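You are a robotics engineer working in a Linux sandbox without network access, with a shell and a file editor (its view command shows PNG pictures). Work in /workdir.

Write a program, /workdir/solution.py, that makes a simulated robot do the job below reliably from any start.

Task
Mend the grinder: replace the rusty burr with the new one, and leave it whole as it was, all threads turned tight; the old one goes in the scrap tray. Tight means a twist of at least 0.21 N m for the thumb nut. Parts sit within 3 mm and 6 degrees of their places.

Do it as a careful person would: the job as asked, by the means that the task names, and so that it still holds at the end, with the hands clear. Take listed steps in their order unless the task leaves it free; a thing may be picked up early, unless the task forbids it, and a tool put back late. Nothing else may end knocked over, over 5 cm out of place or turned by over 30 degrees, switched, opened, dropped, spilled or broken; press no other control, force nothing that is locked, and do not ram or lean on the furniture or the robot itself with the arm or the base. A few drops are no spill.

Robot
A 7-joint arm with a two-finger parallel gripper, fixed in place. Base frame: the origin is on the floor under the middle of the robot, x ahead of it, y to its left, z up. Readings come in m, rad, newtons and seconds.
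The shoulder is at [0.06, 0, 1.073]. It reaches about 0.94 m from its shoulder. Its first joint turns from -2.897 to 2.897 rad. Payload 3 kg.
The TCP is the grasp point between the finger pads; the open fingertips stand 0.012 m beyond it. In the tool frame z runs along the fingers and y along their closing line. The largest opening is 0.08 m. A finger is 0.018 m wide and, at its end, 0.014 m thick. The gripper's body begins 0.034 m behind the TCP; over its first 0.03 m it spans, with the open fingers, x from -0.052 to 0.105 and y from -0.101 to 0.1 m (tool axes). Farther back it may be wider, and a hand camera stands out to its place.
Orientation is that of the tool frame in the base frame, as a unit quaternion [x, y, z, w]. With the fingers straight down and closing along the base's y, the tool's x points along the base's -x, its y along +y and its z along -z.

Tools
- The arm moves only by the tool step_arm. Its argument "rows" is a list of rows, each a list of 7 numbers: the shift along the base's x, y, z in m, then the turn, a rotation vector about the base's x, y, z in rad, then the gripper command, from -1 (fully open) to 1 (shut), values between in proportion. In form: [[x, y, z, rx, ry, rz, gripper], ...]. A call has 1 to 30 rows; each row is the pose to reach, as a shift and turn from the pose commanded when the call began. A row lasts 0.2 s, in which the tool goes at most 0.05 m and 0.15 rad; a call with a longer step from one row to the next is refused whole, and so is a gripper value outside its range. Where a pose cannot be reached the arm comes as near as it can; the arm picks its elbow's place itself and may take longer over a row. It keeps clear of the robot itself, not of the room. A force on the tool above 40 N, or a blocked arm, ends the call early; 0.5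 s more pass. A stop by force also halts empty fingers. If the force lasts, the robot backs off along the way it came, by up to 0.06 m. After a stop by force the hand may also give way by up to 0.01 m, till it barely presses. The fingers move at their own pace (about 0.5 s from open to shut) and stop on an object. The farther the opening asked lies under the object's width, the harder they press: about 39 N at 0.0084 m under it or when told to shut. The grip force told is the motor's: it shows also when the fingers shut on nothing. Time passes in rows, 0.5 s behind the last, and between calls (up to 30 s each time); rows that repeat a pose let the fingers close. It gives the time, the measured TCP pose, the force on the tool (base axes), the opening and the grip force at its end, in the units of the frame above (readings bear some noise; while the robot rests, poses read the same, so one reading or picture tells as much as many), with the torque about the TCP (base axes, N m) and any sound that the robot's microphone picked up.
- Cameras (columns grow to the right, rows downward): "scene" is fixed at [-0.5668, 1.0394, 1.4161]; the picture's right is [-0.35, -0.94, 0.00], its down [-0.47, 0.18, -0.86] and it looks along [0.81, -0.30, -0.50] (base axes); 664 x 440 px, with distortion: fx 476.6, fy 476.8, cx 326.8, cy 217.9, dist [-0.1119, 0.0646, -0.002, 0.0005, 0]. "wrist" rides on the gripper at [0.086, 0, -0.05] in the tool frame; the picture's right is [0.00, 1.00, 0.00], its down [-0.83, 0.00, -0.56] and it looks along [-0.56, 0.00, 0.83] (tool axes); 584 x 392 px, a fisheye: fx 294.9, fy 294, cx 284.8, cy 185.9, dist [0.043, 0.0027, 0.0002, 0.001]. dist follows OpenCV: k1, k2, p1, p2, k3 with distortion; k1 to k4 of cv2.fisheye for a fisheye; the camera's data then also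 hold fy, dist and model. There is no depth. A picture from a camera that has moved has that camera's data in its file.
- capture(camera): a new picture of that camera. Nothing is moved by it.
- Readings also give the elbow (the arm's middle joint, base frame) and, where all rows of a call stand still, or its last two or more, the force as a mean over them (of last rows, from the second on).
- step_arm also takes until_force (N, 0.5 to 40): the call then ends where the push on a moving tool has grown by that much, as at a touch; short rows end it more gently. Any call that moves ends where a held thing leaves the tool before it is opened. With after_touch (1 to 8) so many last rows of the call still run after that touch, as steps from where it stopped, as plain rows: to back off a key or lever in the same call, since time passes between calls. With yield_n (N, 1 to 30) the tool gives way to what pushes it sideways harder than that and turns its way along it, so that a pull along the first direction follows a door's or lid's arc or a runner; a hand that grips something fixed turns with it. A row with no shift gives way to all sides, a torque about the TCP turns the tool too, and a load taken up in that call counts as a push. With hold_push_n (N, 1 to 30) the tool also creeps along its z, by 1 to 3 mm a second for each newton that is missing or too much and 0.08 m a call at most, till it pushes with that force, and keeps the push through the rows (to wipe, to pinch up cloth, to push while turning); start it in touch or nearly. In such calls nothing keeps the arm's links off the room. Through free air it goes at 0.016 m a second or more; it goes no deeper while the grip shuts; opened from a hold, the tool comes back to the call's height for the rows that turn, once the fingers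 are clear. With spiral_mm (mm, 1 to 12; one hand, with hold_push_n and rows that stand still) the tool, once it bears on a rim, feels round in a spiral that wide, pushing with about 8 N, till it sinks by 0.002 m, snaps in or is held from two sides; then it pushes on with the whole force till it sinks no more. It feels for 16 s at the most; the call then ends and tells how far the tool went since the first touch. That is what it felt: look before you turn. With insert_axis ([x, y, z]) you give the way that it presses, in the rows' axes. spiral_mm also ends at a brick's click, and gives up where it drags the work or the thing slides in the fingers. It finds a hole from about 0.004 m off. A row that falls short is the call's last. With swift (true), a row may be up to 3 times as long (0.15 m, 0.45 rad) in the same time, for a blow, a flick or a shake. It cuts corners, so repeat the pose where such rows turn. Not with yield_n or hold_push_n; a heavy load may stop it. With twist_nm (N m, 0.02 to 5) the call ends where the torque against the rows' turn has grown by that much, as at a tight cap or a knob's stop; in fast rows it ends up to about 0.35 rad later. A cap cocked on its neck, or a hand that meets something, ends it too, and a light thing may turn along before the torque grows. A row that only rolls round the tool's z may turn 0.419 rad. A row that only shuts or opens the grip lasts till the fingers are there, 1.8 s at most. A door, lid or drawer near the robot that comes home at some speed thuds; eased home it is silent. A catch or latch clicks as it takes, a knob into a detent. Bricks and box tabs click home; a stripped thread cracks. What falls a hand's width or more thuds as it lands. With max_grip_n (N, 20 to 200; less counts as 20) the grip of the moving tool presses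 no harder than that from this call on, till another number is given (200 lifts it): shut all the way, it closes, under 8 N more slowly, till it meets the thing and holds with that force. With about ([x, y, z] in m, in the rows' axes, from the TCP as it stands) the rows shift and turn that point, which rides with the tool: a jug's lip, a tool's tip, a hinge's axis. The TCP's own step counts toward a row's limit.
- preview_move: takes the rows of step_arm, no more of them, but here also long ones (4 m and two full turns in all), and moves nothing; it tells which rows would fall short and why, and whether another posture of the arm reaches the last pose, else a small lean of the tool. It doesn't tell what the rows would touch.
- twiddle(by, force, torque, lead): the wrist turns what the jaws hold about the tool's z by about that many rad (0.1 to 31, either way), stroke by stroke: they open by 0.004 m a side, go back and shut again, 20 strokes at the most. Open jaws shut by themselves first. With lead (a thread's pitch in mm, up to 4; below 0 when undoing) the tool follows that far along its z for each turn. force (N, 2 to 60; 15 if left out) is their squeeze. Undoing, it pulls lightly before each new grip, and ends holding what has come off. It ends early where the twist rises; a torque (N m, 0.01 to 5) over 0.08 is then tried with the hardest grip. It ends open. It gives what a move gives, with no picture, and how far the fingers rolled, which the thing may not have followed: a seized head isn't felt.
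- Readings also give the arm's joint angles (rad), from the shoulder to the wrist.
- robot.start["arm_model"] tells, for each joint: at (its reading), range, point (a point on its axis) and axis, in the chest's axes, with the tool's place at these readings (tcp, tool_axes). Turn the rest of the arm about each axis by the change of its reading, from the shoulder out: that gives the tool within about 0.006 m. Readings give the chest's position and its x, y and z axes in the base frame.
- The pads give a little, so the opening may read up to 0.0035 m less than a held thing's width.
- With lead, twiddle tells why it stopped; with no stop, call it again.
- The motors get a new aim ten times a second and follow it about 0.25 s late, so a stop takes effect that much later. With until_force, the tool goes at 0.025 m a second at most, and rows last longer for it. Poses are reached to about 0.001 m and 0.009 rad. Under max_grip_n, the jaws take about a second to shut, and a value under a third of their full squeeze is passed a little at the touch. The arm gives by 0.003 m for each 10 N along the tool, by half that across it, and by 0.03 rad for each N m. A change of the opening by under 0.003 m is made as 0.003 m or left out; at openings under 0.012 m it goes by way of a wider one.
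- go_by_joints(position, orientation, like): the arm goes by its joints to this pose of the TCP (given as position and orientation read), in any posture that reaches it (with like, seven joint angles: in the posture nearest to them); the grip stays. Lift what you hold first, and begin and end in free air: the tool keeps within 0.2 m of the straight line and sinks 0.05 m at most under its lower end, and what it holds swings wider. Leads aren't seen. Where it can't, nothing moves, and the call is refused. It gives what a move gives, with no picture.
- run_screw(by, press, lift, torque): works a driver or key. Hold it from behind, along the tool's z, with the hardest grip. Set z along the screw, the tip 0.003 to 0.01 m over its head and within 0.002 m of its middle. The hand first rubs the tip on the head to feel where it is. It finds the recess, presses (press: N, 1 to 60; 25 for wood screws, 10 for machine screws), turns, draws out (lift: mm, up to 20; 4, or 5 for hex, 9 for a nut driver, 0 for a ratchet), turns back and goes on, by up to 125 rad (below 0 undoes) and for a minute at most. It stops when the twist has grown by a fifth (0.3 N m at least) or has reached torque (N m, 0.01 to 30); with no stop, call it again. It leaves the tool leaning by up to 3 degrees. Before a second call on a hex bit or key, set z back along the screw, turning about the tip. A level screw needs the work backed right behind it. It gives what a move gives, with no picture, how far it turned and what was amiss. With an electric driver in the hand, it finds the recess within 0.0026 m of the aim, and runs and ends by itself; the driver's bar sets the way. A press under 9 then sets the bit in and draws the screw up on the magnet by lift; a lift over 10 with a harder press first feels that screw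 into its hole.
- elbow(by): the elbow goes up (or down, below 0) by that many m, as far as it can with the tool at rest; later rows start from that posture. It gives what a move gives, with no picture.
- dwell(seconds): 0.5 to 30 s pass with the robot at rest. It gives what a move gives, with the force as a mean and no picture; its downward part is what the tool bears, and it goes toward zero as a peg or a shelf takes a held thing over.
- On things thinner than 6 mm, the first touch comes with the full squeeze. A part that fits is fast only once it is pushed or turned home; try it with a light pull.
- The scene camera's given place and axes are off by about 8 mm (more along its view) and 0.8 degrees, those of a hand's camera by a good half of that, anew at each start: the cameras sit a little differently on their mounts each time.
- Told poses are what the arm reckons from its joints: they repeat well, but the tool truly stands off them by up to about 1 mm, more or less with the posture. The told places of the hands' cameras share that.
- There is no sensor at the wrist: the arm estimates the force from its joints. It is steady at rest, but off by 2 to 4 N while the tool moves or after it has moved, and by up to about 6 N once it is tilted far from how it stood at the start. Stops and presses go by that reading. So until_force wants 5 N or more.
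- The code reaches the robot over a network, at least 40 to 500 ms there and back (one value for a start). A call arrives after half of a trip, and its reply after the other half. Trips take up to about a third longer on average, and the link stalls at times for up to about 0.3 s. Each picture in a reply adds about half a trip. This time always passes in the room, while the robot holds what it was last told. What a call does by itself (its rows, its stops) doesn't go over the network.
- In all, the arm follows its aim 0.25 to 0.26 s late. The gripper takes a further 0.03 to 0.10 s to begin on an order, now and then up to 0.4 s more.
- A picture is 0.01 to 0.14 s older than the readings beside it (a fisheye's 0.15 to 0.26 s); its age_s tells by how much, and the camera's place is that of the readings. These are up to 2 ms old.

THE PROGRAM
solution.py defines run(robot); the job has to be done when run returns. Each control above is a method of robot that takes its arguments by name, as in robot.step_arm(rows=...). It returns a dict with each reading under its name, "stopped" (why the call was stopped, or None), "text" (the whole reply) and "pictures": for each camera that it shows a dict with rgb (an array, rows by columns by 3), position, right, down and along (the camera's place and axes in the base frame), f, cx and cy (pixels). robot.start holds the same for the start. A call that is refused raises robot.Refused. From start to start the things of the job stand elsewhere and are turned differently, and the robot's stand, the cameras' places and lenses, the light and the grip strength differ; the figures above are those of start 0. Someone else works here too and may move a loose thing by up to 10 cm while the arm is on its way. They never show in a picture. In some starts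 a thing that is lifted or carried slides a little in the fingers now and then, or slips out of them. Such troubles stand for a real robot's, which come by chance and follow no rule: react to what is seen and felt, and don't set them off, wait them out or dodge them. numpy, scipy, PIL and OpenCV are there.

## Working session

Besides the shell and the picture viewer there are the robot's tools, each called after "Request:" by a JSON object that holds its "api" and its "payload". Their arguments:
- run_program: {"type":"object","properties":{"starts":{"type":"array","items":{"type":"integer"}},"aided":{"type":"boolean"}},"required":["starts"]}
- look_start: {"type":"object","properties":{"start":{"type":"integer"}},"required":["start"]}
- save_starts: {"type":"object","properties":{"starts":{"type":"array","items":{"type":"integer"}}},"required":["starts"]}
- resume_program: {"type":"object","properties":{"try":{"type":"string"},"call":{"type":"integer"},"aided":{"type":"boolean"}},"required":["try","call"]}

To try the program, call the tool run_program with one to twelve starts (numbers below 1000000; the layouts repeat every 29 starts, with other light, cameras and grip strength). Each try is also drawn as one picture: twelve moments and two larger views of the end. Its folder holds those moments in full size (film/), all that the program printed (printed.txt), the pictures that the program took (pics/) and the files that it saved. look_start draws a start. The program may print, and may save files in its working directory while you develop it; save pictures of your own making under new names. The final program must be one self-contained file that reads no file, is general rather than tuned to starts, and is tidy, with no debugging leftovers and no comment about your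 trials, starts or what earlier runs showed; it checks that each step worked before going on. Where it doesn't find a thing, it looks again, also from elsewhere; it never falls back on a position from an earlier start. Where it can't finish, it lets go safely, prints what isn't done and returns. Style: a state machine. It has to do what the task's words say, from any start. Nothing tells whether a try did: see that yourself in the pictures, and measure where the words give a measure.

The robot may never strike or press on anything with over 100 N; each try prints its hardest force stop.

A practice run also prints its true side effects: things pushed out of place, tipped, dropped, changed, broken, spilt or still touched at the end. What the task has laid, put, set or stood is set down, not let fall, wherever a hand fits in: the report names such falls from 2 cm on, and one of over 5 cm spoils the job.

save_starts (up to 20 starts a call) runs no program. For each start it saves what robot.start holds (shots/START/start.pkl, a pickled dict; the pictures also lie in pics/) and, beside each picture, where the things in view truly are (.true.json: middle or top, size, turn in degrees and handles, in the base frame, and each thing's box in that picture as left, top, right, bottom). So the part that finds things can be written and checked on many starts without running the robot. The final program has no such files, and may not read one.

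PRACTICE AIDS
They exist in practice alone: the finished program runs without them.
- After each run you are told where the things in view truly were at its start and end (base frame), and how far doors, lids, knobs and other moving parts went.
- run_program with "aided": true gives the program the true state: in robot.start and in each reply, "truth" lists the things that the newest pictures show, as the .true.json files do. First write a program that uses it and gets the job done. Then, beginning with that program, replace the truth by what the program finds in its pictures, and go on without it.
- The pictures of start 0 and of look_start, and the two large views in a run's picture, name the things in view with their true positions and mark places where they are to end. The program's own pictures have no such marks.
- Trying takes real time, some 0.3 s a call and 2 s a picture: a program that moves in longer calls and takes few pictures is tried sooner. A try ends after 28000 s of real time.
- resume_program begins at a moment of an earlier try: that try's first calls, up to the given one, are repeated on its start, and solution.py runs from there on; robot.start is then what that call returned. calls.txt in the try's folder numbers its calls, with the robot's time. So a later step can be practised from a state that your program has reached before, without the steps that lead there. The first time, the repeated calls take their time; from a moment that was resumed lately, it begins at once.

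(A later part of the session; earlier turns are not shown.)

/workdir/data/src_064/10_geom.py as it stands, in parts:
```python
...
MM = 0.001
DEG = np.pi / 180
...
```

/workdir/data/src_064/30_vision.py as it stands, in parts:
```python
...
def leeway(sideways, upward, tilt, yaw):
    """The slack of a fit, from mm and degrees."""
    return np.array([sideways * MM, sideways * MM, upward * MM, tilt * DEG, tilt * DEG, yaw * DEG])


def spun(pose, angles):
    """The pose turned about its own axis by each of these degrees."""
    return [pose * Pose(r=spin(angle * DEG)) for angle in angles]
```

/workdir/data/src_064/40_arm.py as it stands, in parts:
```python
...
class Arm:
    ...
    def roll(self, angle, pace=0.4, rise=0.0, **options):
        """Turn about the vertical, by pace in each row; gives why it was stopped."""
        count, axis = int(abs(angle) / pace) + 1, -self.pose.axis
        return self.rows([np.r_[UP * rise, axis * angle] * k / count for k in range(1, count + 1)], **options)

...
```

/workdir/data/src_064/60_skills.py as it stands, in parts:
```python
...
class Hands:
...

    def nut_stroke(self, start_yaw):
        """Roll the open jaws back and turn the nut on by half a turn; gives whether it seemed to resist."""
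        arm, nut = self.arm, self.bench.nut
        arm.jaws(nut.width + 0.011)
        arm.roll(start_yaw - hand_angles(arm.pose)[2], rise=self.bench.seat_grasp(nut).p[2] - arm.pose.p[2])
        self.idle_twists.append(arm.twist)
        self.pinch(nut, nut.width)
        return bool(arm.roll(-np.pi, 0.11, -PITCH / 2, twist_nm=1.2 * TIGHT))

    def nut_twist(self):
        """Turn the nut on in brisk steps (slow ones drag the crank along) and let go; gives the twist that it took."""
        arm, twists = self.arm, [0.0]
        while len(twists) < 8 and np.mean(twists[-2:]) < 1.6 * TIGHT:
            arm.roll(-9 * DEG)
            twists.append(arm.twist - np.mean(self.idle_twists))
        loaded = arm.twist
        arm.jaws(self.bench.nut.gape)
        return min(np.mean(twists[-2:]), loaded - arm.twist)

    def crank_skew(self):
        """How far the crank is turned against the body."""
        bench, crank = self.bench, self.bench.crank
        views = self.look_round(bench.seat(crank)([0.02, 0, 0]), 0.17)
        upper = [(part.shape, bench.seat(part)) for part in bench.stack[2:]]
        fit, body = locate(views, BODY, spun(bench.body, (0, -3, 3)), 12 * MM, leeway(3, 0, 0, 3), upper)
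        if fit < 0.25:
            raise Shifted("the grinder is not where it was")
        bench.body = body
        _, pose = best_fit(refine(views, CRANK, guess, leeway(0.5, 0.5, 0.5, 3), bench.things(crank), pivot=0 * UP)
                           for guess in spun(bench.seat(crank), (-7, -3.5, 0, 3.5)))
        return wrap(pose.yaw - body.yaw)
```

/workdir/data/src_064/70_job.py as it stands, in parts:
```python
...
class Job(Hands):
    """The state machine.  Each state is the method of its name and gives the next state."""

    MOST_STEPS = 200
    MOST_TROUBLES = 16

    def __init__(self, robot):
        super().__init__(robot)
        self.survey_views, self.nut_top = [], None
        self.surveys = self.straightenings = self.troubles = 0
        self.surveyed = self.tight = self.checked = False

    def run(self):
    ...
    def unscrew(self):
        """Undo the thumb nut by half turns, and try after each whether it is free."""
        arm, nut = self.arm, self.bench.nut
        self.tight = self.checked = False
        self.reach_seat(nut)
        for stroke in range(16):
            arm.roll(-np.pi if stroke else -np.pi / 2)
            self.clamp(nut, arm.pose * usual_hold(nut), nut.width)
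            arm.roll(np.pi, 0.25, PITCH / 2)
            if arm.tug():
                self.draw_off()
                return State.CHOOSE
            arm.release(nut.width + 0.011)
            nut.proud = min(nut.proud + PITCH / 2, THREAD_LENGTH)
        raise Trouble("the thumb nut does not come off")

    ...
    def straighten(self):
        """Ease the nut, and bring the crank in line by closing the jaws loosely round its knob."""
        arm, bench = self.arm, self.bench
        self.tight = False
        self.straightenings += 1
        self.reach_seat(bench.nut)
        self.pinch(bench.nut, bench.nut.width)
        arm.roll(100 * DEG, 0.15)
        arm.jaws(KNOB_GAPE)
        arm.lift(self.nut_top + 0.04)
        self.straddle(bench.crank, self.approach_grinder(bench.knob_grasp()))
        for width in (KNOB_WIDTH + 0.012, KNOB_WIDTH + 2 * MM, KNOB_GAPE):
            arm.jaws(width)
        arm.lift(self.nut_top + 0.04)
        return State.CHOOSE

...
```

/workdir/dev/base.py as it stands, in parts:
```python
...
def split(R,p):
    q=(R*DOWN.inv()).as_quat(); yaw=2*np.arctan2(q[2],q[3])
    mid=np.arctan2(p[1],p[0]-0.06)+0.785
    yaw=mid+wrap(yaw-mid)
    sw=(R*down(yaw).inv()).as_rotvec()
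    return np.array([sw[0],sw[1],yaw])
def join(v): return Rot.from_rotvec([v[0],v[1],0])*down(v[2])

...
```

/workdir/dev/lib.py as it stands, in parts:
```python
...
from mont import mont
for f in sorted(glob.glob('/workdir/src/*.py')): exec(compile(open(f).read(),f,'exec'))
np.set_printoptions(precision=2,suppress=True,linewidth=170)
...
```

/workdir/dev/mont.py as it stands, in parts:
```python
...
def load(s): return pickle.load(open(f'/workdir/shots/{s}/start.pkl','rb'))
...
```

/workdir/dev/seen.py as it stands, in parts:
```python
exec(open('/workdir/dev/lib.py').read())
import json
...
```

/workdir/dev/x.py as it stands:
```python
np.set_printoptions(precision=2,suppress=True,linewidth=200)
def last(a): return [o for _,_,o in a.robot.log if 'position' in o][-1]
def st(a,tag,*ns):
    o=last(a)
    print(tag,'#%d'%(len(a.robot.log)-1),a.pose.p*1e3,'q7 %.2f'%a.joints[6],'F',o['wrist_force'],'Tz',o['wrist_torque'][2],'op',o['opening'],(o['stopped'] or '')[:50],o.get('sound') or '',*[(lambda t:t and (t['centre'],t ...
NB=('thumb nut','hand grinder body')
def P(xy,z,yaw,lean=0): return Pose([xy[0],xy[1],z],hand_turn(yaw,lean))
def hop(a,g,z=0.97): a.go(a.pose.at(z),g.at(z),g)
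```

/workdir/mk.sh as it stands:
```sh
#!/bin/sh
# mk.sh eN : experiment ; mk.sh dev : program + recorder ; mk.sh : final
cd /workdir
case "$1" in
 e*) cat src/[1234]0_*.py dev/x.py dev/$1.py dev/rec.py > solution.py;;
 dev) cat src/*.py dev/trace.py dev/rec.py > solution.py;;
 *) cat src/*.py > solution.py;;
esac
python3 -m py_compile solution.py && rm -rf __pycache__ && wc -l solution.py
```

```bash
cd /workdir && cat dev/lg.py; cat dev/trace.py; cat dev/rec.py; cat src/25_things.py; sed -n 1,60p src/10_geom.py
```

```text
import sys,pickle,glob,numpy as np
run=sorted(glob.glob(f'/workdir/runs/{sys.argv[1]}'))[0]
L=pickle.load(open(run+'/log.pkl','rb'))
a,b=int(sys.argv[2]),int(sys.argv[3]); names=sys.argv[4:]; prev=None
def s(v,k=1,d=0): return ' '.join('%.*f'%(d,x*k) for x in v)
for i,(n,kw,o) in list(enumerate(L))[a:b]:
    k=' '.join(f'{x[:5]}={round(y,2) if isinstance(y,float) else y}' for x,y in kw.items() if x not in('rows','camera','insert_axis'))
    if 'rows' in kw: r=kw['rows'][-1]; k+=' n%d [%s|%s|%.0f]'%(len(kw['rows']),s(r[:3],1e3),s(r[3:6],57.3),(1-r[6])*40)
    t=' '.join('<%s y%.0f t%s>'%(s(t['centre'],1e3),t['yaw'],t['tilt']) for x in names for t in o.get('truth',[]) if x in t['name'] and 'centre' in t)
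    t,prev=(t if t!=prev else ''),t
    if 'position' in o: print(i,n[:5].replace('step_',''),k,'>',s(o['position'],1e3,1),'F',s(o['wrist_force']),'Tz',o['wrist_torque'][2],'op %.1f'%(o['opening']*1e3),(o['stopped'] or '')[:60],o.get('sound',''),t)
    elif 'refused' in o: print(i,n,o)
    else: print(i,n[:3],t)


# ---- dev trace
np.set_printoptions(precision=1,suppress=True,linewidth=200)
_tf=open('trace.txt','w')
_TN={'new burr':('new burr',.015),'rusty burr':('rusty burr',.015),'ring burr':('ring burr',.016),'hopper':('bean hopper',.024),'crank':('grinder crank',.019),'thumb nut':('thumb nut',.009)}
_J=[None]
def _p(*a):
    j=_J[0]; print('#%d'%(len(j.arm.robot.log)-1),*a,file=_tf,flush=True)
def _err(part,pose):
    if pose is None: return 'none'
    t=_J[0].arm.robot.truth.get(_TN[part.name][0]); c=pose([.043*(part.name=='crank'),0,_TN[part.name][1]])
    s='%s tilt %.1f'%(c*1e3,pose.tilt/DEG)
    return s+(' | err %s tilt %s'%((c-t['centre'])*1e3,t['tilt'])+(' dyaw %.1f'%(wrap(pose.yaw-t['yaw']*DEG)/DEG) if part.keyed else '') if t else '')
_last={}
def _keep(n):
    f=globals()[n]
    def g(*a,**k):
        r=f(*a,**k); _last[n]=r; return r
    globals()[n]=g
for _n in('locate','best_fit','calibrate'): _keep(_n)
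def _wrap(c,n,fn):
    f=getattr(c,n)
    def g(s,*a,**k):
        if isinstance(s,Job): _J[0]=s
        try: r=f(s,*a,**k)
        except Trouble as e:
            _p(n,'TROUBLE',e,'%.2f'%_last.get('best_fit',[0])[0]); raise
        m=fn(s,r,*a)
        if m is not None: _p(n,m)
        return r
    setattr(c,n,g)
def _body(s):
    t=s.arm.robot.truth.get('hand grinder body'); b=s.bench.body
    return '%s %.1f'%(b.p*1e3,b.yaw/DEG)+(' | err %s %.1f'%((b.p-t['centre']+UP*.09)*1e3,wrap(b.yaw-t['yaw']*DEG)/DEG) if t else '')
def _t(s): return [o['t'] for _,_,o in s.arm.robot.log if 't' in o][-1]
for _s in State:
    if _s.name not in('DONE','CHOOSE','SURVEY','CALIBRATE'): _wrap(Job,_s.name.lower(),lambda s,r:'== done t %.0f'%_t(s))
_wrap(Job,'survey',lambda s,r:'%.2f '%_last['best_fit'][0]+_body(s))
_wrap(Job,'calibrate',lambda s,r:'%.2f '%_last['calibrate'][0]+_body(s)+' mount %s'%(s.arm.mount.error*1e3))
_wrap(Hands,'follow_body',lambda s,r,v:'%.2f '%_last['locate'][0]+_body(s))
_wrap(Hands,'follow_part',lambda s,r,p,v:'%s %s %.2f '%(p.name,r,_last['locate'][0])+_err(p,_last['locate'][1]))
_wrap(Hands,'follow_hold',lambda s,r,v:'%s %.2f off %s lean %.1f '%(s.arm.held.name,_last['best_fit'][0],s.arm.pose.r.apply(s.arm.in_hand(UP*s.arm.held.hold)-GRIP_POINT)*1e3,np.arctan2(s.arm.in_hand.axis[0],-s.arm.in_hand.axis[2])/DEG)+_err(s.arm.held,s.arm.pose*s.arm.in_hand).split('tilt',1)[1])
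_wrap(Hands,'examine',lambda s,r,p,pl,*a:'%s %.2f '%(p.name,r[0])+_err(p,r[1]))
_wrap(Hands,'inspect_seat',lambda s,r,p,v:'%s %s %.2f amiss %s '%(p.name,r,_last['locate'][0],p.amiss)+_err(p,_last['locate'][1]))
_wrap(Hands,'regain_posture',lambda s,r:'')
_wrap(Hands,'nut_stroke',lambda s,r,y:'%s %.0f proud %.1f'%(int(r),(y-hand_angles(s.arm.pose)[2])/DEG,s.bench.nut.proud*1e3) if abs(y-hand_angles(s.arm.pose)[2]-np.pi)>.05 else None)
_wrap(Hands,'follow_tray',lambda s,r,v:'%.2f'%_last['locate'][0])
_wrap(Hands,'nut_twist',lambda s,r:'%.2f'%r)
_wrap(Hands,'crank_skew',lambda s,r:'%.1f fit %.2f body %.2f '%(r/DEG,_last['best_fit'][0],_last['locate'][0])+_body(s)+' true %s'%[s.arm.robot.truth.get(n,{}).get('yaw') for n in('hand grinder body','grinder crank')])
_wrap(Hands,'feel_nut_top',lambda s,r:'%.4f'%r)
_wrap(Arm,'feel_for_hole',lambda s,r:'%s'%(s.pose.p*1e3))
_wrap(Arm,'lower',lambda s,r,*a:'%.1f %s'%(r*1e3,s.pose.p*1e3) if s.held else None)
_wrap(Bench,'best_grip',lambda s,r,p:r and '%s w %.0f angles %s'%(p.name,r.width*1e3,hand_angles(r.tool)/DEG))
_wrap(Bench,'parking',lambda s,r,p,*a:'%s cost %.1f'%(p.name,r[0]))


# ---- dev recorder
import pickle as _pk
class _Rec:
    def __init__(s, robot):
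        s._r=robot; s.start=robot.start; s.Refused=robot.Refused; s.log=[('start',{},robot.start)]; s.truth={}; s._t(robot.start)
    def _t(s,o):
        for x in o.get('truth') or []: s.truth[x['name']]=x
    def __getattr__(s,n):
        f=getattr(s._r,n)
        def g(**kw):
            try: o=f(**kw)
            except s.Refused as e:
                s.log.append((n,kw,{'refused':str(e)})); raise
            s.log.append((n,kw,o)); s._t(o); return o
        return g
_run=run
def run(robot):
    r=_Rec(robot)
    try: _run(r)
    finally: _pk.dump(r.log,open('log.pkl','wb'))
FOREARM = Shape().box((-52, -52, -52), (52, 52, 52)).box((-48, 30, -230), (48, 128, 48)).cone(-400, -220, 58, 58)
BODY = (Shape().rectangle(56, 56, 81, 20).rectangle(62.3, 62.3, 6, 6).circle(26, 88, 30)
        .box((-62, -62, 0), (62, 62, 6)).box((-52, -52, 0), (52, 52, 78)).box((-55.5, -55.5, 78), (55.5, 55.5, 81))
        .cone(81, 88, 30, 30).cone(88, 167, 5.3, 5.3, limb=6).cone(168, 180, 3, 3, limb=4))
BURR = (Shape().circle(6.2, 30, 24).circle(9.6, 30, 24).circle(14.6, 16, 12).circle(14.6, 0.5, 24).circle(6.2, 0, 24)
        .cone(0, 16, 14.6, 14.6, limb=4).cone(16, 30, 14.4, 9.6, limb=4))
RING = (Shape().circle(12.4, 32, 40).circle(24.8, 31, 40).circle(24.8, 0.5, 40).circle(16.6, 0, 60)
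        .cone(0, 31, 24.8, 24.8, limb=8, bore=(16.6, 12.5)))
HOPPER = (Shape().circle(48.14, 44.2, 60).circle(44.8, 44.2, 60).circle(11, 48, 16).circle(6.2, 48, 16)
          .circle(29, 0, 30).rails(-44, -12, 4.3, 42.7, 7).rails(12, 44, 4.3, 42.7, 7)
          .cone(0, 14, 29, 29, limb=3).cone(14, 30, 29, 42).cone(30, 42.5, 42, 48).cone(36, 48, 11, 11)
          .box((-44, -4.3, 38), (44, 4.3, 42)))
CRANK = (Shape().rectangle(11, 11, 13, 4).rectangle(4.5, 4.5, 13, 3).rectangle(11, 11, 0, 4).rails(11, 75, 6.1, 3.5, 16)
         .box((-11, -11, 0), (11, 11, 13)).box((11, -6, 0), (94, 6, 3.5)).ball(13, x=84, z=25)
         .cone(4, 14, 5, 6, x=84).cone(14, 25, 6.5, 13, x=84).cone(25, 37, 13, 5, x=84))
NUT = (Shape().circle(11.07, 18, 30).circle(13.7, 15, 12).circle(13.5, 0.5, 24).circle(3, 0, 10)
       .cone(0, 15, 13.6, 13.6, limb=4).cone(15, 18, 13.6, 11))
BOARD = (Shape().rectangle(150, 120, 8, 30).box((-150, -120, 0), (150, 120, 8))   # its pegs may be at either end
         .box((96, -4, 8), (104, 4, 20)).box((96, -74, 8), (104, -66, 20))
         .box((-104, -4, 8), (-96, 4, 20)).box((-104, 66, 8), (-96, 74, 20)))
TRAY = (Shape().rails(-55, 55, 50, 28, 18).line((65, -40, 28), (65, 40, 28), 14).line((-65, -40, 28), (-65, 40, 28), 14)
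        .box((-65, -50, 0), (65, 50, 4)).box((-65, -50, 0), (65, -47, 28)).box((-65, 47, 0), (65, 50, 28))
        .box((-65, -50, 0), (-62, 50, 28)).box((62, -50, 0), (65, 50, 28)))

# where a dropped part may come to rest on the grinder
PERCHES = ([(x, y, 0.082) for x in (-0.03, 0.03) for y in (-0.03, 0.03)]
           + [(0, 0, z) for z in (0.097, 0.112, 0.154)])
KNOB = np.array([0.084, 0.0, 0.026])    # on the crank
KNOB_WIDTH = 0.025
KNOB_GAPE = 0.06            # the opening that passes the knob of a crank that is askew
SHAFT_TOP = 0.180           # heights over the grinder's foot
NUT_TOP = 0.187
THREAD_LENGTH = 0.0062
PITCH = 0.001
TRAY_FLOOR = 0.004
POURING_HEIGHT = 0.075      # raised so far, the hand just clears the table when it tips the hopper


"""Replace the rusty burr of a hand coffee grinder.

The job is a state machine (class Job).  Every part is located by fitting its
outline to pictures of the hand camera, and every step is checked by sight,
by the opening of the jaws or by the force before the next one begins.
"""
from contextlib import suppress
from dataclasses import dataclass
from enum import Enum, auto
from functools import cached_property, lru_cache
from typing import Callable

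import cv2
import numpy as np
from scipy import ndimage
from scipy.spatial import ConvexHull
from scipy.spatial.transform import Rotation as Rot

MM = 0.001
DEG = np.pi / 180
UP = np.array([0.0, 0.0, 1.0])
FINGERS_DOWN = Rot.from_quat([0, 1, 0, 0])

SHOULDER = np.array([0.06, 0.0, 1.073])
UPPER_ARM, LOWER_ARM, ELBOW_OFFSET = 0.316, 0.384, 0.0825
WRIST_OFFSET, HAND_LENGTH = 0.088, 0.207
WRIST_ROLLS = np.arange(-3.4, 1.85, 0.03)   # the last joint's usable readings
WRIST_MIDDLE = 0.785        # the hand's yaw, less the arm's bearing, in the middle of the last joint's range
WRIST_SPAN = 2.55
LEFTMOST = 108 * DEG        # at a greater bearing the forearm meets the robot's mast
# joint angles that lead from behind the mast, with the hand over the shoulder, to the front
ROUND_THE_MAST = [(1.0, -0.8, 1.3, 2.2, 0.6, 1.3, 1.6), (1.45, -1.1, 0.95, 2.15, 0.3, 1.7, 1.5),
                  (2.1, -1.25, 0.6, 2.1, -0.05, 2.1, 1.6), (1.4, -1.4, 0.1, 2.2, 0.0, 2.15, 0.85),
                  (0.8, -1.15, -0.3, 2.3, 0.0, 1.95, 0.1), (0.3, -0.4, 0.0, 2.3, 0.0, 1.2, -0.8)]
FLATTEST = np.cos(58 * DEG)     # the fingers point down by at least this much
TABLE_HEIGHT = 0.72         # nominal; it is measured by touch
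FINGERTIP = 0.0125          # beyond the TCP, with the jaws shut
GRIP_POINT = np.array([0.0, 0.0, 0.003])    # where parts are held, in the tool frame
SQUEEZE = 0.011             # how far under a thing's width the jaws are sent
LENS = np.array([0.086, 0.0, -0.05])    # the hand camera in the tool frame
SIGHT = np.array([-0.56, 0.0, 0.83])
FALLEN = 40 * DEG           # a part that is tilted more has fallen over
REGRIP_COST = 3.5           # in the planning, of having to set a part down and grip it anew
TIGHT = 0.21                # N m


# ---------------------------------------------------------------- geometry

def wrap(angle, period=2 * np.pi):
    return (angle + period / 2) % period - period / 2


def heading(angle):
    return np.array([np.cos(angle), np.sin(angle), 0.0])


def azimuth(v):
    return np.arctan2(v[1], v[0])
```

```bash
cd /workdir && python3 dev/lg.py 065_start115 420 502 body crank | cut -c1-210; cat runs/066_start115/printed.txt 2>/dev/null | head
```

```text
420  twist=0.25 n29 [-0 -0 -0|1 2 -180|16] > 351.7 741.8 904.9 F -2 0 -1 Tz -0.08 op 26.9   <352 742 810 y31 t0> <390 764 893 y30 t4>
421   n2 [0 0 0|0 0 0|38] > 352.7 742.1 904.9 F 1 -1 -1 Tz -0.03 op 37.9   
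422   n8 [-0 -0 -0|-1 -2 180|38] > 351.6 742.2 904.8 F -0 -1 -1 Tz -0.09 op 37.9   
423   n2 [0 0 0|0 0 0|16] > 351.8 742.1 904.7 F 0 -1 -1 Tz 0.0 op 26.9   
424  twist=0.25 n29 [-0 -0 -0|2 1 -180|16] > 351.6 741.7 904.1 F -4 -4 0 Tz 0.15 op 26.9   <352 742 810 y31 t0> <390 764 893 y30 t3>
425   n2 [0 0 0|0 0 0|38] > 351.6 741.7 904.0 F 0 -1 -1 Tz 0.17 op 37.9   
426   n8 [0 0 0|-2 0 180|38] > 352.1 741.8 905.0 F 0 -1 -0 Tz 0.02 op 37.9   
427   n2 [0 0 0|0 0 0|16] > 351.8 741.7 904.5 F 1 -1 -1 Tz 0.05 op 26.9   
428  twist=0.25 n29 [-0 -0 -0|1 -1 -180|16] > 351.9 741.7 903.9 F -0 -0 1 Tz -0.01 op 26.9 stopped in row 19: the torque grew by the amount asked; the   <352 742 810 y31 t0> <390 763 894 y30 t2>
429   n1 [0 0 0|0 -0 -9|16] > 351.8 741.7 903.9 F -1 -1 0 Tz -0.12 op 26.9   
430   n1 [0 0 0|0 -0 -9|16] > 351.8 741.7 903.9 F -2 -2 -1 Tz -0.09 op 26.9   
431   n1 [0 0 0|0 -0 -9|16] > 351.8 741.7 903.9 F 0 -2 -1 Tz 0.11 op 26.9   
432   n1 [0 0 0|-0 -0 -9|16] > 351.8 741.7 903.8 F 0 0 0 Tz -0.02 op 26.9   
433   n1 [0 0 0|-0 -0 -9|16] > 351.8 741.7 903.8 F 1 -1 0 Tz -0.03 op 26.9   
434   n1 [0 0 0|-0 -0 -9|16] > 351.7 741.7 903.8 F -0 -0 -1 Tz -0.15 op 26.9   
435   n1 [0 0 0|-0 -0 -9|16] > 351.7 741.7 903.8 F 1 2 -1 Tz -0.07 op 26.9   <352 742 810 y31 t0> <390 763 894 y30 t1>
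436   n2 [0 0 0|0 0 0|46] > 351.6 741.8 903.8 F 1 0 -1 Tz -0.07 op 45.8   
437   n2 [0 0 0|0 0 0|38] > 351.6 741.8 903.8 F 1 0 -1 Tz -0.07 op 37.9   
438   n8 [0 0 0|-0 2 169|38] > 352.0 741.7 904.5 F 1 -1 -2 Tz 0.01 op 37.9   
439   n2 [0 0 0|0 0 0|16] > 351.6 741.8 904.4 F -0 -2 -0 Tz -0.02 op 27.4   
440  twist=0.25 n29 [-0 -0 -0|0 -3 -180|16] > 351.9 742.0 904.2 F -0 -2 2 Tz 0.04 op 27.4   <352 742 810 y31 t0> <389 763 895 y30 t0>
441   n2 [0 0 0|0 0 0|38] > 351.8 742.0 903.3 F 1 -0 -1 Tz -0.08 op 38.4   
442   n8 [0 0 1|0 3 180|38] > 351.6 742.0 905.2 F 0 -1 -1 Tz 0.0 op 38.4   
443   n2 [0 0 0|0 0 0|16] > 351.5 742.0 904.8 F -0 -2 -0 Tz 0.02 op 27.4   
444  twist=0.25 n29 [-0 -0 -0|-1 -4 -180|16] > 350.8 742.4 904.4 F -2 -5 -0 Tz -0.14 op 27.4 stopped in row 9: the torque grew by the amount asked; the c  <351 742 810 y30 t0> <389 763 895 y29 t0>
445   n1 [0 0 0|-0 -0 -9|16] > 349.5 743.1 904.3 F -1 -2 -1 Tz 0.34 op 27.4   <350 743 810 y28 t0> <387 763 895 y27 t0>
446   n1 [0 0 0|-0 -0 -9|16] > 349.8 743.3 904.4 F -4 -6 1 Tz 0.29 op 27.4   <350 743 810 y28 t0> <388 763 895 y27 t0>
447   n1 [0 0 0|-0 -0 -9|16] > 349.7 743.0 904.3 F -4 -4 -0 Tz 0.13 op 27.4   <349 743 810 y28 t0> <387 762 895 y26 t0>
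448   n1 [0 0 0|-0 -0 -9|16] > 350.0 742.5 904.2 F -4 -5 -2 Tz -0.06 op 26.9   
449   n1 [0 0 0|-0 -0 -9|16] > 348.4 743.0 904.3 F -3 -5 3 Tz 0.31 op 26.6   <347 744 810 y26 t0> <386 762 895 y24 t0>
450   n1 [0 0 0|-0 -0 -9|16] > 350.0 744.8 904.4 F 0 6 -1 Tz 0.29 op 26.6   <349 747 810 y22 t0> <389 761 895 y20 t0>
451   n1 [0 0 0|-0 -0 -9|16] > 351.8 743.1 904.0 F 2 2 1 Tz 0.41 op 26.6   <351 745 810 y19 t0> <392 758 895 y17 t0>
452   n2 [0 0 0|0 0 0|46] > 351.1 742.4 904.0 F 0 -1 -2 Tz -0.1 op 45.6   
453  until=11 n5 [0 0 43|0 0 0|46] > 351.0 742.4 947.0 F 0 -1 0 Tz 0.12 op 45.6   
454   n2 [0 0 0|0 0 0|80] > 351.1 742.3 947.0 F 0 -1 0 Tz 0.12 op 79.7   
455   n4 [34 -20 0|0 -1 6|80] > 384.3 722.8 947.6 F -0 -0 -2 Tz 0.07 op 79.7   
456   n4 [2 4 53|0 -0 -0|80] > 386.6 724.9 999.4 F 0 -0 -1 Tz 0.13 op 79.7   
457 cap 
458   n10 [-30 -1 0|-0 0 -57|80] > 357.1 724.9 1000.6 F 2 -0 -1 Tz 0.01 op 79.7   
459   n3 [-1 -1 -0|0 -0 0|80] > 356.7 723.6 999.6 F 1 -1 -0 Tz 0.04 op 79.7   
460 cap 
461   n2 [0 0 0|0 0 0|46] > 356.4 723.8 1000.0 F 0 -1 -0 Tz 0.04 op 45.6   
462   n10 [-7 14 -50|-0 -0 46|46] > 349.1 737.1 949.3 F 0 -0 -0 Tz 0.06 op 45.6   
463   n3 [1 1 1|0 0 0|46] > 350.5 737.5 950.3 F -1 -2 1 Tz 0.05 op 45.6   
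464 cap 
465   n3 [1 8 -20|0 -0 0|46] > 351.1 745.6 930.4 F -0 -1 -0 Tz 0.0 op 45.6   
466  until=7 n11 [-0 -0 -26|0 0 0|46] > 351.3 745.8 904.2 F 0 -1 1 Tz 0.03 op 45.6   
467   n2 [0 0 0|0 0 0|16] > 350.9 745.4 904.3 F -2 -4 1 Tz 0.11 op 27.1   
468   n12 [0 0 0|0 -0 100|16] > 350.9 744.6 904.5 F -2 -10 1 Tz -0.05 op 26.6   <352 745 810 y21 t0> <393 759 895 y19 t0>
469   n2 [0 0 0|0 0 0|60] > 350.9 744.5 904.4 F -0 -1 0 Tz -0.08 op 59.8   
470  until=11 n5 [0 0 43|0 0 0|60] > 351.4 746.1 946.4 F -0 -1 -2 Tz -0.12 op 59.8   
471   n6 [77 26 0|10 -21 -14|60] > 427.3 772.0 946.8 F -1 -0 -2 Tz 0.0 op 59.8   
472   n3 [2 1 8|0 0 0|60] > 430.1 773.0 954.5 F -0 0 -2 Tz 0.01 op 59.8   
473 cap 
474   n3 [-0 -1 -20|-0 -0 -0|60] > 429.6 772.1 933.8 F -0 -1 -1 Tz 0.22 op 59.8   
475   n2 [0 0 0|-0 0 -0|60] > 429.9 772.0 935.3 F -0 -1 -2 Tz 0.17 op 59.8   
476  until=7 n12 [-0 -0 -31|0 0 0|60] > 430.3 772.3 904.4 F 1 0 -1 Tz 0.29 op 59.8   
477   n2 [0 0 0|0 0 0|37] > 430.2 772.3 904.4 F 1 0 -1 Tz 0.29 op 36.7   
478   n2 [0 0 0|0 0 0|27] > 430.2 772.3 904.4 F 1 0 -1 Tz 0.28 op 26.6   
479   n2 [0 0 0|0 0 0|60] > 430.2 772.3 904.4 F 1 0 -1 Tz 0.28 op 59.8   
480  until=11 n5 [0 0 43|0 0 0|60] > 430.6 772.5 947.0 F -1 -0 -3 Tz -0.04 op 59.8   
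481   n2 [0 0 0|0 0 0|46] > 430.7 772.5 947.0 F -1 -0 -3 Tz -0.04 op 45.6   
482   n14 [-79 -28 0|10 23 -85|46] > 351.8 744.7 947.2 F 0 -2 0 Tz -0.05 op 45.6   
483   n3 [0 0 3|0 -0 0|46] > 351.6 745.4 950.1 F -0 -1 -0 Tz -0.14 op 45.6   
484 cap 
485   n3 [0 -0 -20|-0 -0 0|46] > 352.1 744.8 929.6 F 0 -1 -0 Tz 0.01 op 45.6   
486  until=7 n11 [-0 -0 -26|0 0 0|46] > 352.4 744.5 904.5 F 0 0 0 Tz 0.04 op 45.6   
487   n2 [0 0 0|0 0 0|38] > 352.4 744.5 904.6 F 0 0 0 Tz 0.05 op 37.7   
488   n6 [-0 -0 -1|-1 -0 117|38] > 352.3 744.3 903.0 F 0 -1 -0 Tz 0.08 op 37.7   
489   n2 [0 0 0|0 0 0|16] > 352.1 745.4 903.7 F -0 3 -0 Tz 0.21 op 27.4   <352 745 810 y21 t0> <393 758 895 y19 t0>
490  twist=0.25 n29 [-0 -0 -0|3 -1 -180|16] > 352.5 744.1 904.3 F 1 -0 3 Tz -0.29 op 26.9 stopped in row 16: the torque grew by the amount asked; the   <353 744 810 y21 t0> <394 757 895 y18 t0>
491   n1 [0 0 0|0 -0 -9|16] > 352.0 744.3 904.2 F -0 1 -0 Tz 0.29 op 27.1   <353 743 810 y20 t0> <394 756 895 y17 t0>
492   n1 [0 0 0|0 -0 -9|16] > 352.5 744.8 904.1 F 1 3 -2 Tz 0.31 op 27.4   <355 743 810 y19 t0> <396 754 895 y16 t0>
493   n1 [0 0 0|0 -0 -9|16] > 354.9 744.1 904.2 F 5 4 0 Tz 0.16 op 27.4   <357 741 810 y16 t0> <398 751 895 y14 t0>
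494   n1 [0 0 0|0 -0 -9|16] > 353.5 744.9 904.5 F 5 6 0 Tz 0.16 op 26.9   <356 740 811 y16 t1> <397 750 896 y14 t1>
495   n1 [0 0 0|0 -0 -9|16] > 354.6 743.8 904.0 F 5 0 -1 Tz 0.4 op 26.9   <356 738 810 y13 t0> <398 745 895 y11 t0>
496   n1 [0 0 0|0 -0 -9|16] > 354.5 744.1 904.5 F 5 0 -2 Tz 0.32 op 27.6   <356 737 810 y13 t0> <397 745 896 y10 t0>
497   n2 [0 0 0|0 0 0|46] > 353.9 743.5 904.7 F 1 -1 0 Tz 0.02 op 46.3   <356 737 810 y13 t0> <398 745 895 y10 t0>
498   n2 [0 0 0|0 0 0|38] > 355.0 743.8 904.9 F 0 -0 0 Tz 0.01 op 38.4   
499   n7 [-0 -0 -1|-3 -0 142|38] > 353.4 743.1 903.3 F 0 -3 0 Tz -0.03 op 38.9   <356 737 810 y13 t0> <399 745 895 y10 t0>
500   n2 [0 0 0|0 0 0|16] > 357.0 741.7 902.9 F 5 -5 -1 Tz -0.13 op 27.4   <356 739 810 y13 t0> <398 747 895 y11 t0>
501  twist=0.25 n29 [-0 -0 -0|4 1 -180|16] > 355.5 742.8 902.4 F -3 -5 1 Tz 0.01 op 26.9 stopped in row 3: the torque grew by the amount asked; the c  <353 740 810 y11 t0> <395 746 895 y9 t0>
```

Request:
{"api": "resume_program", "payload": {"try": "065_start115", "call": 438, "aided": true}}

```text
start 115: the simulator could not run this start; take another
```

```bash
cd /workdir && ./mk.sh && cat > dev/tw.py <<'E'
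import sys,pickle,glob,numpy as np
for run in sorted(sum([glob.glob(f'/workdir/runs/{a}') for a in sys.argv[1:]],[])):
    try: L=pickle.load(open(run+'/log.pkl','rb'))
    except Exception: continue
    out=[];cur=None;yaw=None
    for i,(n,kw,o) in enumerate(L):
        for t in o.get('truth',[]) or []:
            if t['name']=='hand grinder body': yaw=t['yaw']
        if n=='step_arm' and len(kw['rows'])==1 and abs(kw['rows'][0][5]+.157)<.01:
            if cur is None: cur=['#%d y%s:'%(i,yaw)];out.append(cur)
            cur.append('%.2f/%.0f'%(o['wrist_torque'][2],o['wrist_force'][2]))
        elif cur is not None: cur.append('y%s'%yaw); cur=None
    print(run.split('/')[-1],' | '.join(' '.join(c) for c in out[-2:]))
E
python3 dev/tw.py '04[0-9]*' '05*' '06*' | cut -c1-230 | tail -50; grep -l -i "crack\|strip" runs/*/printed.txt | head
```

```text
1991 solution.py
040_start89 
040_start90 
041_start90 
041_start95 
042_start91 
042_start92 
042_start93 
043_start91 
043_start92 
043_start94 
048_start100 #373 y-63.0: 0.08/-0 0.09/1 0.13/-1 0.14/-1 0.09/-0 0.00/0 0.01/0 y-63.0 | #393 y-63.0: 0.23/2 0.35/1 0.52/1 y-63.0
048_start101 #364 y-85.0: -0.01/-0 0.03/-2 0.15/-2 0.02/-1 -0.09/-1 0.04/-1 0.09/-0 y-85.0 | #388 y-85.0: 0.26/-0 0.41/-2 0.49/-2 y-85.0
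048_start102 #401 y-5.0: 0.06/1 0.23/1 0.28/2 0.51/2 y-5.0
048_start103 #356 y-98.0: -0.07/1 0.06/1 0.03/2 -0.08/1 0.01/0 -0.03/1 0.00/1 y-98.0 | #384 y-98.0: 0.22/2 0.42/2 y-98.0
048_start104 #383 y-31.0: 0.11/-1 0.20/-1 0.28/-0 y-31.0
048_start105 #505 y-77.0: 0.04/1 -0.14/2 -0.02/2 -0.08/0 -0.02/1 -0.18/1 0.00/1 y-77.0 | #517 y-77.0: 0.55/1 0.47/1 y-77.0
048_start96 #378 y-46.0: 0.08/-0 0.11/-0 0.03/0 0.07/-0 0.05/0 0.18/-0 0.22/-1 y-46.0 | #406 y-46.0: 0.35/-1 0.41/-1 y-46.0
048_start97 #383 y-9.0: 0.10/-2 0.03/-1 0.18/-1 0.35/-1 y-9.0
048_start98 #421 y-57.0: -0.16/-2 -0.26/1 -0.01/1 -0.18/0 -0.06/-1 -0.04/-1 -0.01/-2 y-57.0 | #453 y-57.0: -0.01/0 0.24/1 0.24/0 0.31/1 y-57.0
048_start99 #384 y-6.0: 0.28/1 0.46/1 0.65/2 y-6.0
051_start115 
055_start115 
056_start1016 
056_start115 
057_start115 
058_start115 
061_start1011 
061_start1032 
061_start115 
061_start2954 
061_start2957 
061_start5941 
062_start115 
063_start1011 
063_start115 
063_start2954 
063_start9 
065_start115 #491 y20.0: 0.29/-0 0.31/-2 0.16/0 0.16/0 0.40/-1 0.32/-2 y13.0 | #502 y11.0: 0.63/1 0.66/-1 y11.0
065_start123 #359 y-82.0: 0.09/-0 -0.07/-1 -0.07/1 0.09/1 -0.03/-1 -0.23/-0 0.12/-1 y-82.0 | #403 y-82.0: 0.17/-1 0.05/-1 0.15/-0 0.47/-0 y-82.0
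```

```bash
cd /workdir && cat dev/ed.py && cat > /tmp/e.py <<'E'
import sys; sys.path.insert(0,'/workdir/dev')
def sub(f,a,b):
    p='/workdir/src/'+f; s=open(p).read(); assert s.count(a)==1,(f,a,s.count(a)); open(p,'w').write(s.replace(a,b))
sub('10_geom.py','''LENS = np''','''BEAR_DOWN = 0.0025          # sent so much too low, the hand keeps the grinder from turning along with its nut
LENS = np''')
sub('60_skills.py','''        arm, twists = self.arm, [0.0]
''','''        arm, twists = self.arm, [0.0]
        arm.roll(0, rise=-BEAR_DOWN)
''')
sub('60_skills.py','''    def nut_stroke(self''','''    def ease_nut(self, angle):
        """Undo the tight nut that the jaws hold, bearing down on it until it gives."""
        self.arm.roll(0, rise=-BEAR_DOWN)
        self.arm.roll(angle, 0.2, BEAR_DOWN + PITCH * angle / (2 * np.pi))

    def nut_stroke(self''')
sub('60_skills.py','spun(bench.body, (0, -3, 3)), 12 * MM, leeway(3, 0, 0, 3), upper)','spun(bench.body, range(-15, 4, 3)), 12 * MM, leeway(3, 0, 0, 3), upper)')
sub('70_job.py','''            arm.roll(np.pi, 0.25, PITCH / 2)
''','''            if stroke:
                arm.roll(np.pi, 0.25, PITCH / 2)
            else:
                self.ease_nut(np.pi)
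''')
sub('70_job.py','''        arm.roll(100 * DEG, 0.15)
''','''        self.ease_nut(100 * DEG)
''')
sub('70_job.py','MOST_STEPS = 200','MOST_STEPS = 400')
sub('70_job.py','MOST_TROUBLES = 16','MOST_TROUBLES = 30')
E
python3 /tmp/e.py && ./mk.sh dev && awk 'length>120' src/* ; grep -n "def locate" -A14 src/30_vision.py; grep -n "def search" -A32 src/30_vision.py
```

```text
def sub(f,a,b):
    f='/workdir/'+f; s=open(f).read(); assert s.count(a)==1,(f,a,s.count(a)); open(f,'w').write(s.replace(a,b))
def between(f,a,b,new):
    f='/workdir/'+f; s=open(f).read(); i=s.index(a); j=s.index(b,i+1) if b else len(s); open(f,'w').write(s[:i]+new+s[j:])
2078 solution.py
224:def locate(views, shape, guesses, span, slack, others=(), keep=2):
225-    """Search round the guesses and refine: gives (agreement, pose)."""
226-    found = search(views, shape, guesses, span, others, keep) if views else []
227-    return best_fit(refine(views, shape, pose, slack, others) for _, pose in found)
228-
229-
230-def calibrate(views, shape, guess, height_slack):
231-    """Find the camera's mount and a standing thing's pose together; gives (agreement, pose)."""
232-    mount, matches = views[0].mount, []
233-    for view in views:
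234-        guesses = [guess.raised(dz * MM) for dz in range(-15, 16, 3)]
235-        _, pose = locate([view], shape, guesses, 30 * MM, leeway(9, 9, 1, 5))
236-        matches.append(match_edges(view, shape, pose, 1.5))
237-    slack = np.r_[leeway(20, height_slack / MM, 0, 9), leeway(8, 8, 1, 1)]
238-    state, mount.error = np.zeros(12), np.zeros(6)
151:def search(views, shape, guesses, span, others=(), keep=1):
152-    """Slide each guess sideways by up to span; give the best (score, pose) pairs."""
153-    found = []
154-    for guess in guesses:
155-        step = 2.0 * min(length(v.camera().p - guess.p) / v.focal[0] for v in views)
156-        ticks = np.arange(-int(span / step), int(span / step) + 1) * step
157-        shifts = np.stack(np.meshgrid(ticks, ticks), -1).reshape(-1, 2).astype(np.float32)
158-        total, count = np.zeros(len(shifts)), 8
159-        for view in views:
160-            points, pixels, normals = view.edge_points(shape, guess, others)
161-            slope = np.array([view.project(guess(points) + d) - view.project(guess(points) - d)
162-                              for d in np.eye(3)[:2] * 5 * MM], np.float32) / (10 * MM)
163-            rows, columns = view.level.shape
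164-            u = np.clip(shifts @ slope[..., 0] + (pixels[:, 0] + 0.5), 0, columns - 1).astype(int)
165-            v = np.clip(shifts @ slope[..., 1] + (pixels[:, 1] + 0.5), 0, rows - 1).astype(int)
166-            way = np.round(np.arctan2(normals[:, 1], normals[:, 0]) * 12 / np.pi).astype(int) % 12
167-            total += view.edge_maps[way, v, u].sum(1) / 255
168-            count += len(points)
169-        found.append((total.max() / count, guess.moved([*shifts[total.argmax()], 0])))
170-    return sorted(found, key=lambda pair: -pair[0])[:keep]
171-
172-
173-def match_edges(view, shape, pose, reach, others=()):
174-    """Pair outline points with edges: (points, pixels, normals, weights, offsets)."""
175-    points, pixels, normals = view.edge_points(shape, pose, others)
176-    if len(points) == 0:
177-        return points, pixels, normals, np.zeros(0), np.zeros(0)
178-    offsets, strength = view.nearest_edges(pixels, normals, reach)
179-    return points, pixels + normals * offsets[:, None], normals, np.clip((strength - 0.6) / 0.9, 0, 1), offsets
180-
181-
182-def adjust(views, matches, base, state, slack, scale, pivot=0 * UP):
183-    """Robust least squares over a pose's change (6) and the camera mount's (6)."""
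```

Request:
{"api": "run_program", "payload": {"starts": [115,120,124,144], "aided": true}}

```text
start 115: the program ran to its end; ended at 925 s after 483 calls; force stops 0; side effects: none; picture: runs/068_start115/film.png
truly, at the start (base frame, m): hand grinder body middle [0.352, 0.741, 0.81], turned 30.0 degrees; new burr middle [0.503, 0.579, 0.743], turned -155.0 degrees; ring burr middle [0.352, 0.741, 0.82], turned 30.0 degrees; bean hopper middle [0.352, 0.741, 0.852], turned 30.0 degrees; grinder crank middle [0.389, 0.763, 0.895], turned 30.0 degrees; thumb nut middle [0.352, 0.741, 0.898], turned 30.0 degrees; rusty burr middle [0.352, 0.741, 0.819], turned 30.0 degrees; mill scrap top [0.082, 0.762, 0.724], turned -63.0 degrees
truly, at the end (base frame, m): hand grinder body middle [0.351, 0.742, 0.81], turned 31.0 degrees; new burr middle [0.351, 0.742, 0.819], turned 78.0 degrees; ring burr middle [0.351, 0.742, 0.82], turned 31.0 degrees; bean hopper middle [0.351, 0.742, 0.852], turned 31.0 degrees; grinder crank middle [0.387, 0.763, 0.895], turned 30.0 degrees; thumb nut middle [0.351, 0.742, 0.898], turned -79.0 degrees; rusty burr middle [0.079, 0.762, 0.739], turned 47.0 degrees; mill scrap top [0.082, 0.762, 0.724], turned -63.0 degrees
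the thumb nut is tight at 0.34 N m
the grinder is mended, and the rusty burr is in the scrap tray

start 120: the program ran to its end; ended at 1045 s after 508 calls; force stops 0; side effects: none; picture: runs/068_start120/film.png
truly, at the start (base frame, m): hand grinder body middle [0.457, 0.558, 0.81], turned -87.0 degrees; new burr middle [0.58, 0.381, 0.735], turned 49.0 degrees; ring burr middle [0.457, 0.558, 0.82], turned -87.0 degrees; bean hopper middle [0.457, 0.558, 0.852], turned -87.0 degrees; grinder crank middle [0.459, 0.515, 0.895], turned -87.0 degrees; thumb nut middle [0.457, 0.558, 0.898], turned -87.0 degrees; rusty burr middle [0.457, 0.558, 0.819], turned -87.0 degrees; mill scrap top [0.373, 0.728, 0.724], turned -55.0 degrees
truly, at the end (base frame, m): hand grinder body middle [0.457, 0.558, 0.81], turned -87.0 degrees; ring burr middle [0.457, 0.558, 0.82], turned -56.0 degrees; bean hopper middle [0.457, 0.559, 0.852], turned -88.0 degrees; grinder crank middle [0.457, 0.516, 0.895], turned -90.0 degrees; thumb nut middle [0.457, 0.558, 0.898], turned -43.0 degrees; rusty burr middle [0.373, 0.728, 0.739], turned -14.0 degrees; mill scrap top [0.373, 0.728, 0.724], turned -55.0 degrees
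fit: the ring burr has slipped out of the fingers
the thumb nut is tight at 0.40 N m
the thumb nut is tight at 0.45 N m
the grinder is mended, and the rusty burr is in the scrap tray

start 124: the program ran to its end; ended at 914 s after 493 calls; force stops 0; side effects: none; picture: runs/068_start124/film.png
truly, at the start (base frame, m): hand grinder body middle [0.65, 0.529, 0.81], turned -90.0 degrees; new burr middle [0.808, 0.145, 0.743], turned 178.0 degrees; ring burr middle [0.65, 0.529, 0.82], turned -90.0 degrees; bean hopper middle [0.65, 0.529, 0.852], turned -90.0 degrees; grinder crank middle [0.65, 0.486, 0.895], turned -90.0 degrees; thumb nut middle [0.65, 0.529, 0.898], turned -90.0 degrees; mill scrap top [0.433, 0.44, 0.724], turned -31.0 degrees; scrap tray middle [0.433, 0.44, 0.734], turned -31.0 degrees
truly, at the end (base frame, m): hand grinder body middle [0.649, 0.529, 0.81], turned -90.0 degrees; ring burr middle [0.648, 0.53, 0.82], turned -91.0 degrees; bean hopper middle [0.649, 0.53, 0.852], turned -91.0 degrees; grinder crank middle [0.649, 0.487, 0.895], turned -90.0 degrees; thumb nut middle [0.649, 0.529, 0.898], turned -178.0 degrees; rusty burr middle [0.434, 0.443, 0.739], turned 175.0 degrees; mill scrap top [0.433, 0.44, 0.724], turned -31.0 degrees; scrap tray middle [0.433, 0.44, 0.734], turned -31.0 degrees
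the thumb nut is tight at 0.42 N m
the thumb nut is tight at 0.47 N m
the grinder is mended, and the rusty burr is in the scrap tray

start 144: the program ran to its end; ended at 1101 s after 478 calls; force stops 0; side effects: none; picture: runs/068_start144/film.png
truly, at the start (base frame, m): hand grinder body middle [0.352, 0.741, 0.81], turned 30.0 degrees; new burr middle [0.503, 0.579, 0.743], turned -155.0 degrees; ring burr middle [0.352, 0.741, 0.82], turned 30.0 degrees; bean hopper middle [0.352, 0.741, 0.852], turned 30.0 degrees; grinder crank middle [0.389, 0.763, 0.895], turned 30.0 degrees; thumb nut middle [0.352, 0.741, 0.898], turned 30.0 degrees; rusty burr middle [0.352, 0.741, 0.819], turned 30.0 degrees; mill scrap top [0.082, 0.762, 0.724], turned -63.0 degrees
truly, at the end (base frame, m): hand grinder body middle [0.352, 0.742, 0.81], turned 29.0 degrees; new burr middle [0.352, 0.742, 0.819], turned 109.0 degrees; ring burr middle [0.352, 0.742, 0.82], turned 74.0 degrees; bean hopper middle [0.352, 0.742, 0.852], turned 30.0 degrees; grinder crank middle [0.39, 0.762, 0.895], turned 27.0 degrees; thumb nut middle [0.352, 0.742, 0.898], turned -103.0 degrees; rusty burr middle [0.081, 0.763, 0.739], turned 21.0 degrees; mill scrap top [0.082, 0.762, 0.724], turned -63.0 degrees
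take_off: the rusty burr has slipped out of the fingers
the thumb nut is tight at 0.39 N m
the thumb nut is tight at 0.37 N m
the grinder is mended, and the rusty burr is in the scrap tray
```

```bash
cd /workdir; python3 dev/tw.py '068*' | cut -c1-250; for s in 115 120 124 144; do python3 dev/sum.py 068_start$s | grep -v refused; done; python3 - <<'E'
import pickle,glob
for run in sorted(glob.glob('runs/068*')):
    L=pickle.load(open(run+'/log.pkl','rb'))
    for i,(n,kw,o) in enumerate(L):
        if n=='step_arm' and len(kw['rows'])==1 and abs(kw['rows'][0][2]+.0025)<1e-5:
            print(run[-3:],i,'z %.1f>%.1f>%.1f'%tuple(L[k][2]['position'][2]*1e3 for k in(i-1,i,i+1)),'Fz',[L[k][2]['wrist_force'][2] for k in(i-1,i,i+1)],'Tz',[L[k][2]['wrist_torque'][2] for k in(i-1,i,i+1)],len(L[i+1][1]['rows']))
E
```

```text
068_start115 #442 y30.0: 0.02/1 -0.06/2 0.12/0 0.13/1 0.14/1 0.09/3 0.02/2 y30.0 | #459 y31.0: 0.35/3 0.35/4 0.38/1 y31.0
068_start120 #435 y-87.0: 0.20/2 0.00/2 0.30/3 0.48/3 0.29/5 0.73/2 y-87.0 | #482 y-87.0: 0.10/4 0.41/4 0.08/4 0.46/4 0.64/2 y-87.0
068_start124 #424 y-90.0: 0.43/5 0.49/4 y-90.0 | #467 y-90.0: 0.27/6 0.25/4 0.03/4 0.49/5 0.47/4 y-90.0
068_start144 #409 y29.0: 0.61/3 y29.0 | #453 y30.0: 0.15/5 -0.12/3 0.07/3 0.36/6 y29.0
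== 068_start115 484 survey 0.78 calibrate 0.75 examine 0.63 body 0.60 hold 0.69 part 0.56 tray 0.77 inspect_seat 0.64 | feel 0 regain ['#9'] parks 4
   twist ['-0.12', '-0.02', '-0.10', '0.08', '-0.05', '-0.02', '0.34'] skew [('-1.6', ' [31.0, 30.0]')] top ['0.9069', '0.9066']
   end new [0 0 9] t0 ring [ 0  0 10] t0 bean [ 0  0 42] t0 thumb [ 0  0 88] t0 crank t 0 body moved [-1.  1.  0.]
== 068_start120 509 survey 0.66 calibrate 0.76 examine 0.43 body 0.57 hold 0.69 part 0.53 tray 0.66 inspect_seat 0.63 | feel 0 regain ['#1'] parks 4
   #249 fit TROUBLE the ring burr has slipped out of the fingers 0.54
   twist ['-0.05', '-0.03', '0.40', '0.45'] skew [('-4.7', ' [-87.0, -91.0]'), ('-3.4', ' [-87.0, -90.0]')] top ['0.9072', '0.9069']
   end new [0 0 9] t0 ring [ 0  0 10] t0 bean [ 0  1 42] t0 thumb [ 0  0 88] t0 crank t 0 body moved [0. 0. 0.]
== 068_start124 494 survey 0.73 calibrate 0.76 examine 0.67 body 0.53 hold 0.67 part 0.52 tray 0.61 inspect_seat 0.59 | feel 0 regain ['#1'] parks 4
   twist ['-0.18', '-0.03', '-0.04', '0.02', '0.42', '0.47'] skew [('-3.8', ' [-90.0, -93.0]'), ('-0.4', ' [-90.0, -90.0]')] top ['0.9064', '0.9063']
   end new [0 1 9] t0 ring [-1  1 10] t0 bean [ 0  1 42] t0 thumb [ 0  0 88] t0 crank t 0 body moved [-1.  0.  0.]
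== 068_start144 479 survey 0.73 calibrate 0.73 examine 0.68 body 0.55 hold 0.66 part 0.57 inspect_seat 0.56 tray 0.62 | feel 1 regain ['#1', '#176'] parks 4
   #210 take_off TROUBLE the rusty burr has slipped out of the fingers 0.78
   twist ['0.39', '0.37'] skew [('-3.0', ' [29.0, 26.0]'), ('-2.4', ' [29.0, 27.0]')] top ['0.9070', '0.9068']
   end new [0 0 9] t0 ring [ 0  0 10] t0 bean [ 0  0 42] t0 thumb [ 0  0 88] t0 crank t 0 body moved [0. 1. 0.]
115 67 z 903.7>903.7>904.2 Fz [0.3, 2.7, 0.4] Tz [0.07, 0.1, 0.16] 16
115 364 z 908.2>908.2>908.1 Fz [-0.6, 2.6, 1.8] Tz [0.0, -0.01, -0.14] 1
115 377 z 904.3>904.3>904.3 Fz [0.1, 3.1, 4.1] Tz [0.22, 0.21, 0.08] 1
115 390 z 906.0>906.0>906.0 Fz [0.6, 3.6, 2.2] Tz [0.17, 0.18, 0.01] 1
115 403 z 906.0>906.0>906.0 Fz [0.2, 3.4, 2.5] Tz [0.14, 0.14, 0.14] 1
115 428 z 903.6>903.6>903.6 Fz [-0.6, 2.5, 2.1] Tz [0.23, 0.23, 0.12] 1
115 441 z 902.8>902.8>902.9 Fz [0.4, 2.2, 1.0] Tz [0.19, 0.17, 0.02] 1
115 458 z 903.4>903.4>903.4 Fz [-0.3, 3.1, 3.1] Tz [0.05, 0.1, 0.35] 1
120 59 z 903.9>903.9>904.0 Fz [0.3, 3.7, -0.8] Tz [-0.16, -0.06, 0.05] 16
120 392 z 907.3>907.3>907.3 Fz [-1.0, 2.8, 2.9] Tz [0.06, 0.06, 0.13] 1
120 417 z 905.3>905.3>905.3 Fz [-0.7, 2.5, 4.7] Tz [-0.05, -0.05, 0.17] 1
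120 434 z 904.5>904.5>904.5 Fz [-0.5, 3.4, 2.5] Tz [-0.04, 0.05, 0.2] 1
120 457 z 904.8>904.8>904.6 Fz [-0.6, 4.8, -1.0] Tz [0.18, 0.12, -0.1] 9
120 481 z 904.0>904.0>904.0 Fz [-0.1, 5.5, 3.9] Tz [0.12, 0.09, 0.1] 1
124 61 z 903.8>903.8>904.1 Fz [2.4, 3.3, 1.1] Tz [-0.01, 0.03, -0.02] 16
124 335 z 908.5>908.5>908.5 Fz [1.0, 3.9, 4.5] Tz [0.2, 0.19, 0.15] 1
124 372 z 904.9>904.9>904.8 Fz [-1.1, 2.0, 2.3] Tz [0.16, 0.16, -0.02] 1
124 389 z 904.4>904.4>904.4 Fz [-0.8, 2.3, 2.8] Tz [0.08, 0.1, -0.1] 1
124 402 z 901.4>901.4>901.4 Fz [-0.7, 1.4, 3.3] Tz [0.22, 0.2, 0.05] 1
124 423 z 903.7>903.7>903.7 Fz [-0.1, 2.6, 4.8] Tz [-0.08, -0.11, 0.43] 1
124 442 z 903.3>903.3>903.5 Fz [2.4, 4.7, -0.7] Tz [-0.01, 0.03, 0.15] 9
124 466 z 904.0>904.0>903.9 Fz [0.8, 5.3, 6.5] Tz [-0.14, -0.1, 0.27] 1
144 59 z 903.3>903.3>903.8 Fz [-0.5, 1.2, -2.0] Tz [-0.12, -0.03, -0.17] 16
144 408 z 904.0>904.0>904.0 Fz [0.6, 1.4, 3.1] Tz [-0.34, -0.23, 0.61] 1
144 427 z 904.1>904.2>904.6 Fz [-1.0, 4.2, 3.4] Tz [-0.01, -0.02, -0.17] 9
144 452 z 903.8>903.8>903.6 Fz [3.0, 6.9, 4.8] Tz [-0.35, -0.1, 0.15] 1
```

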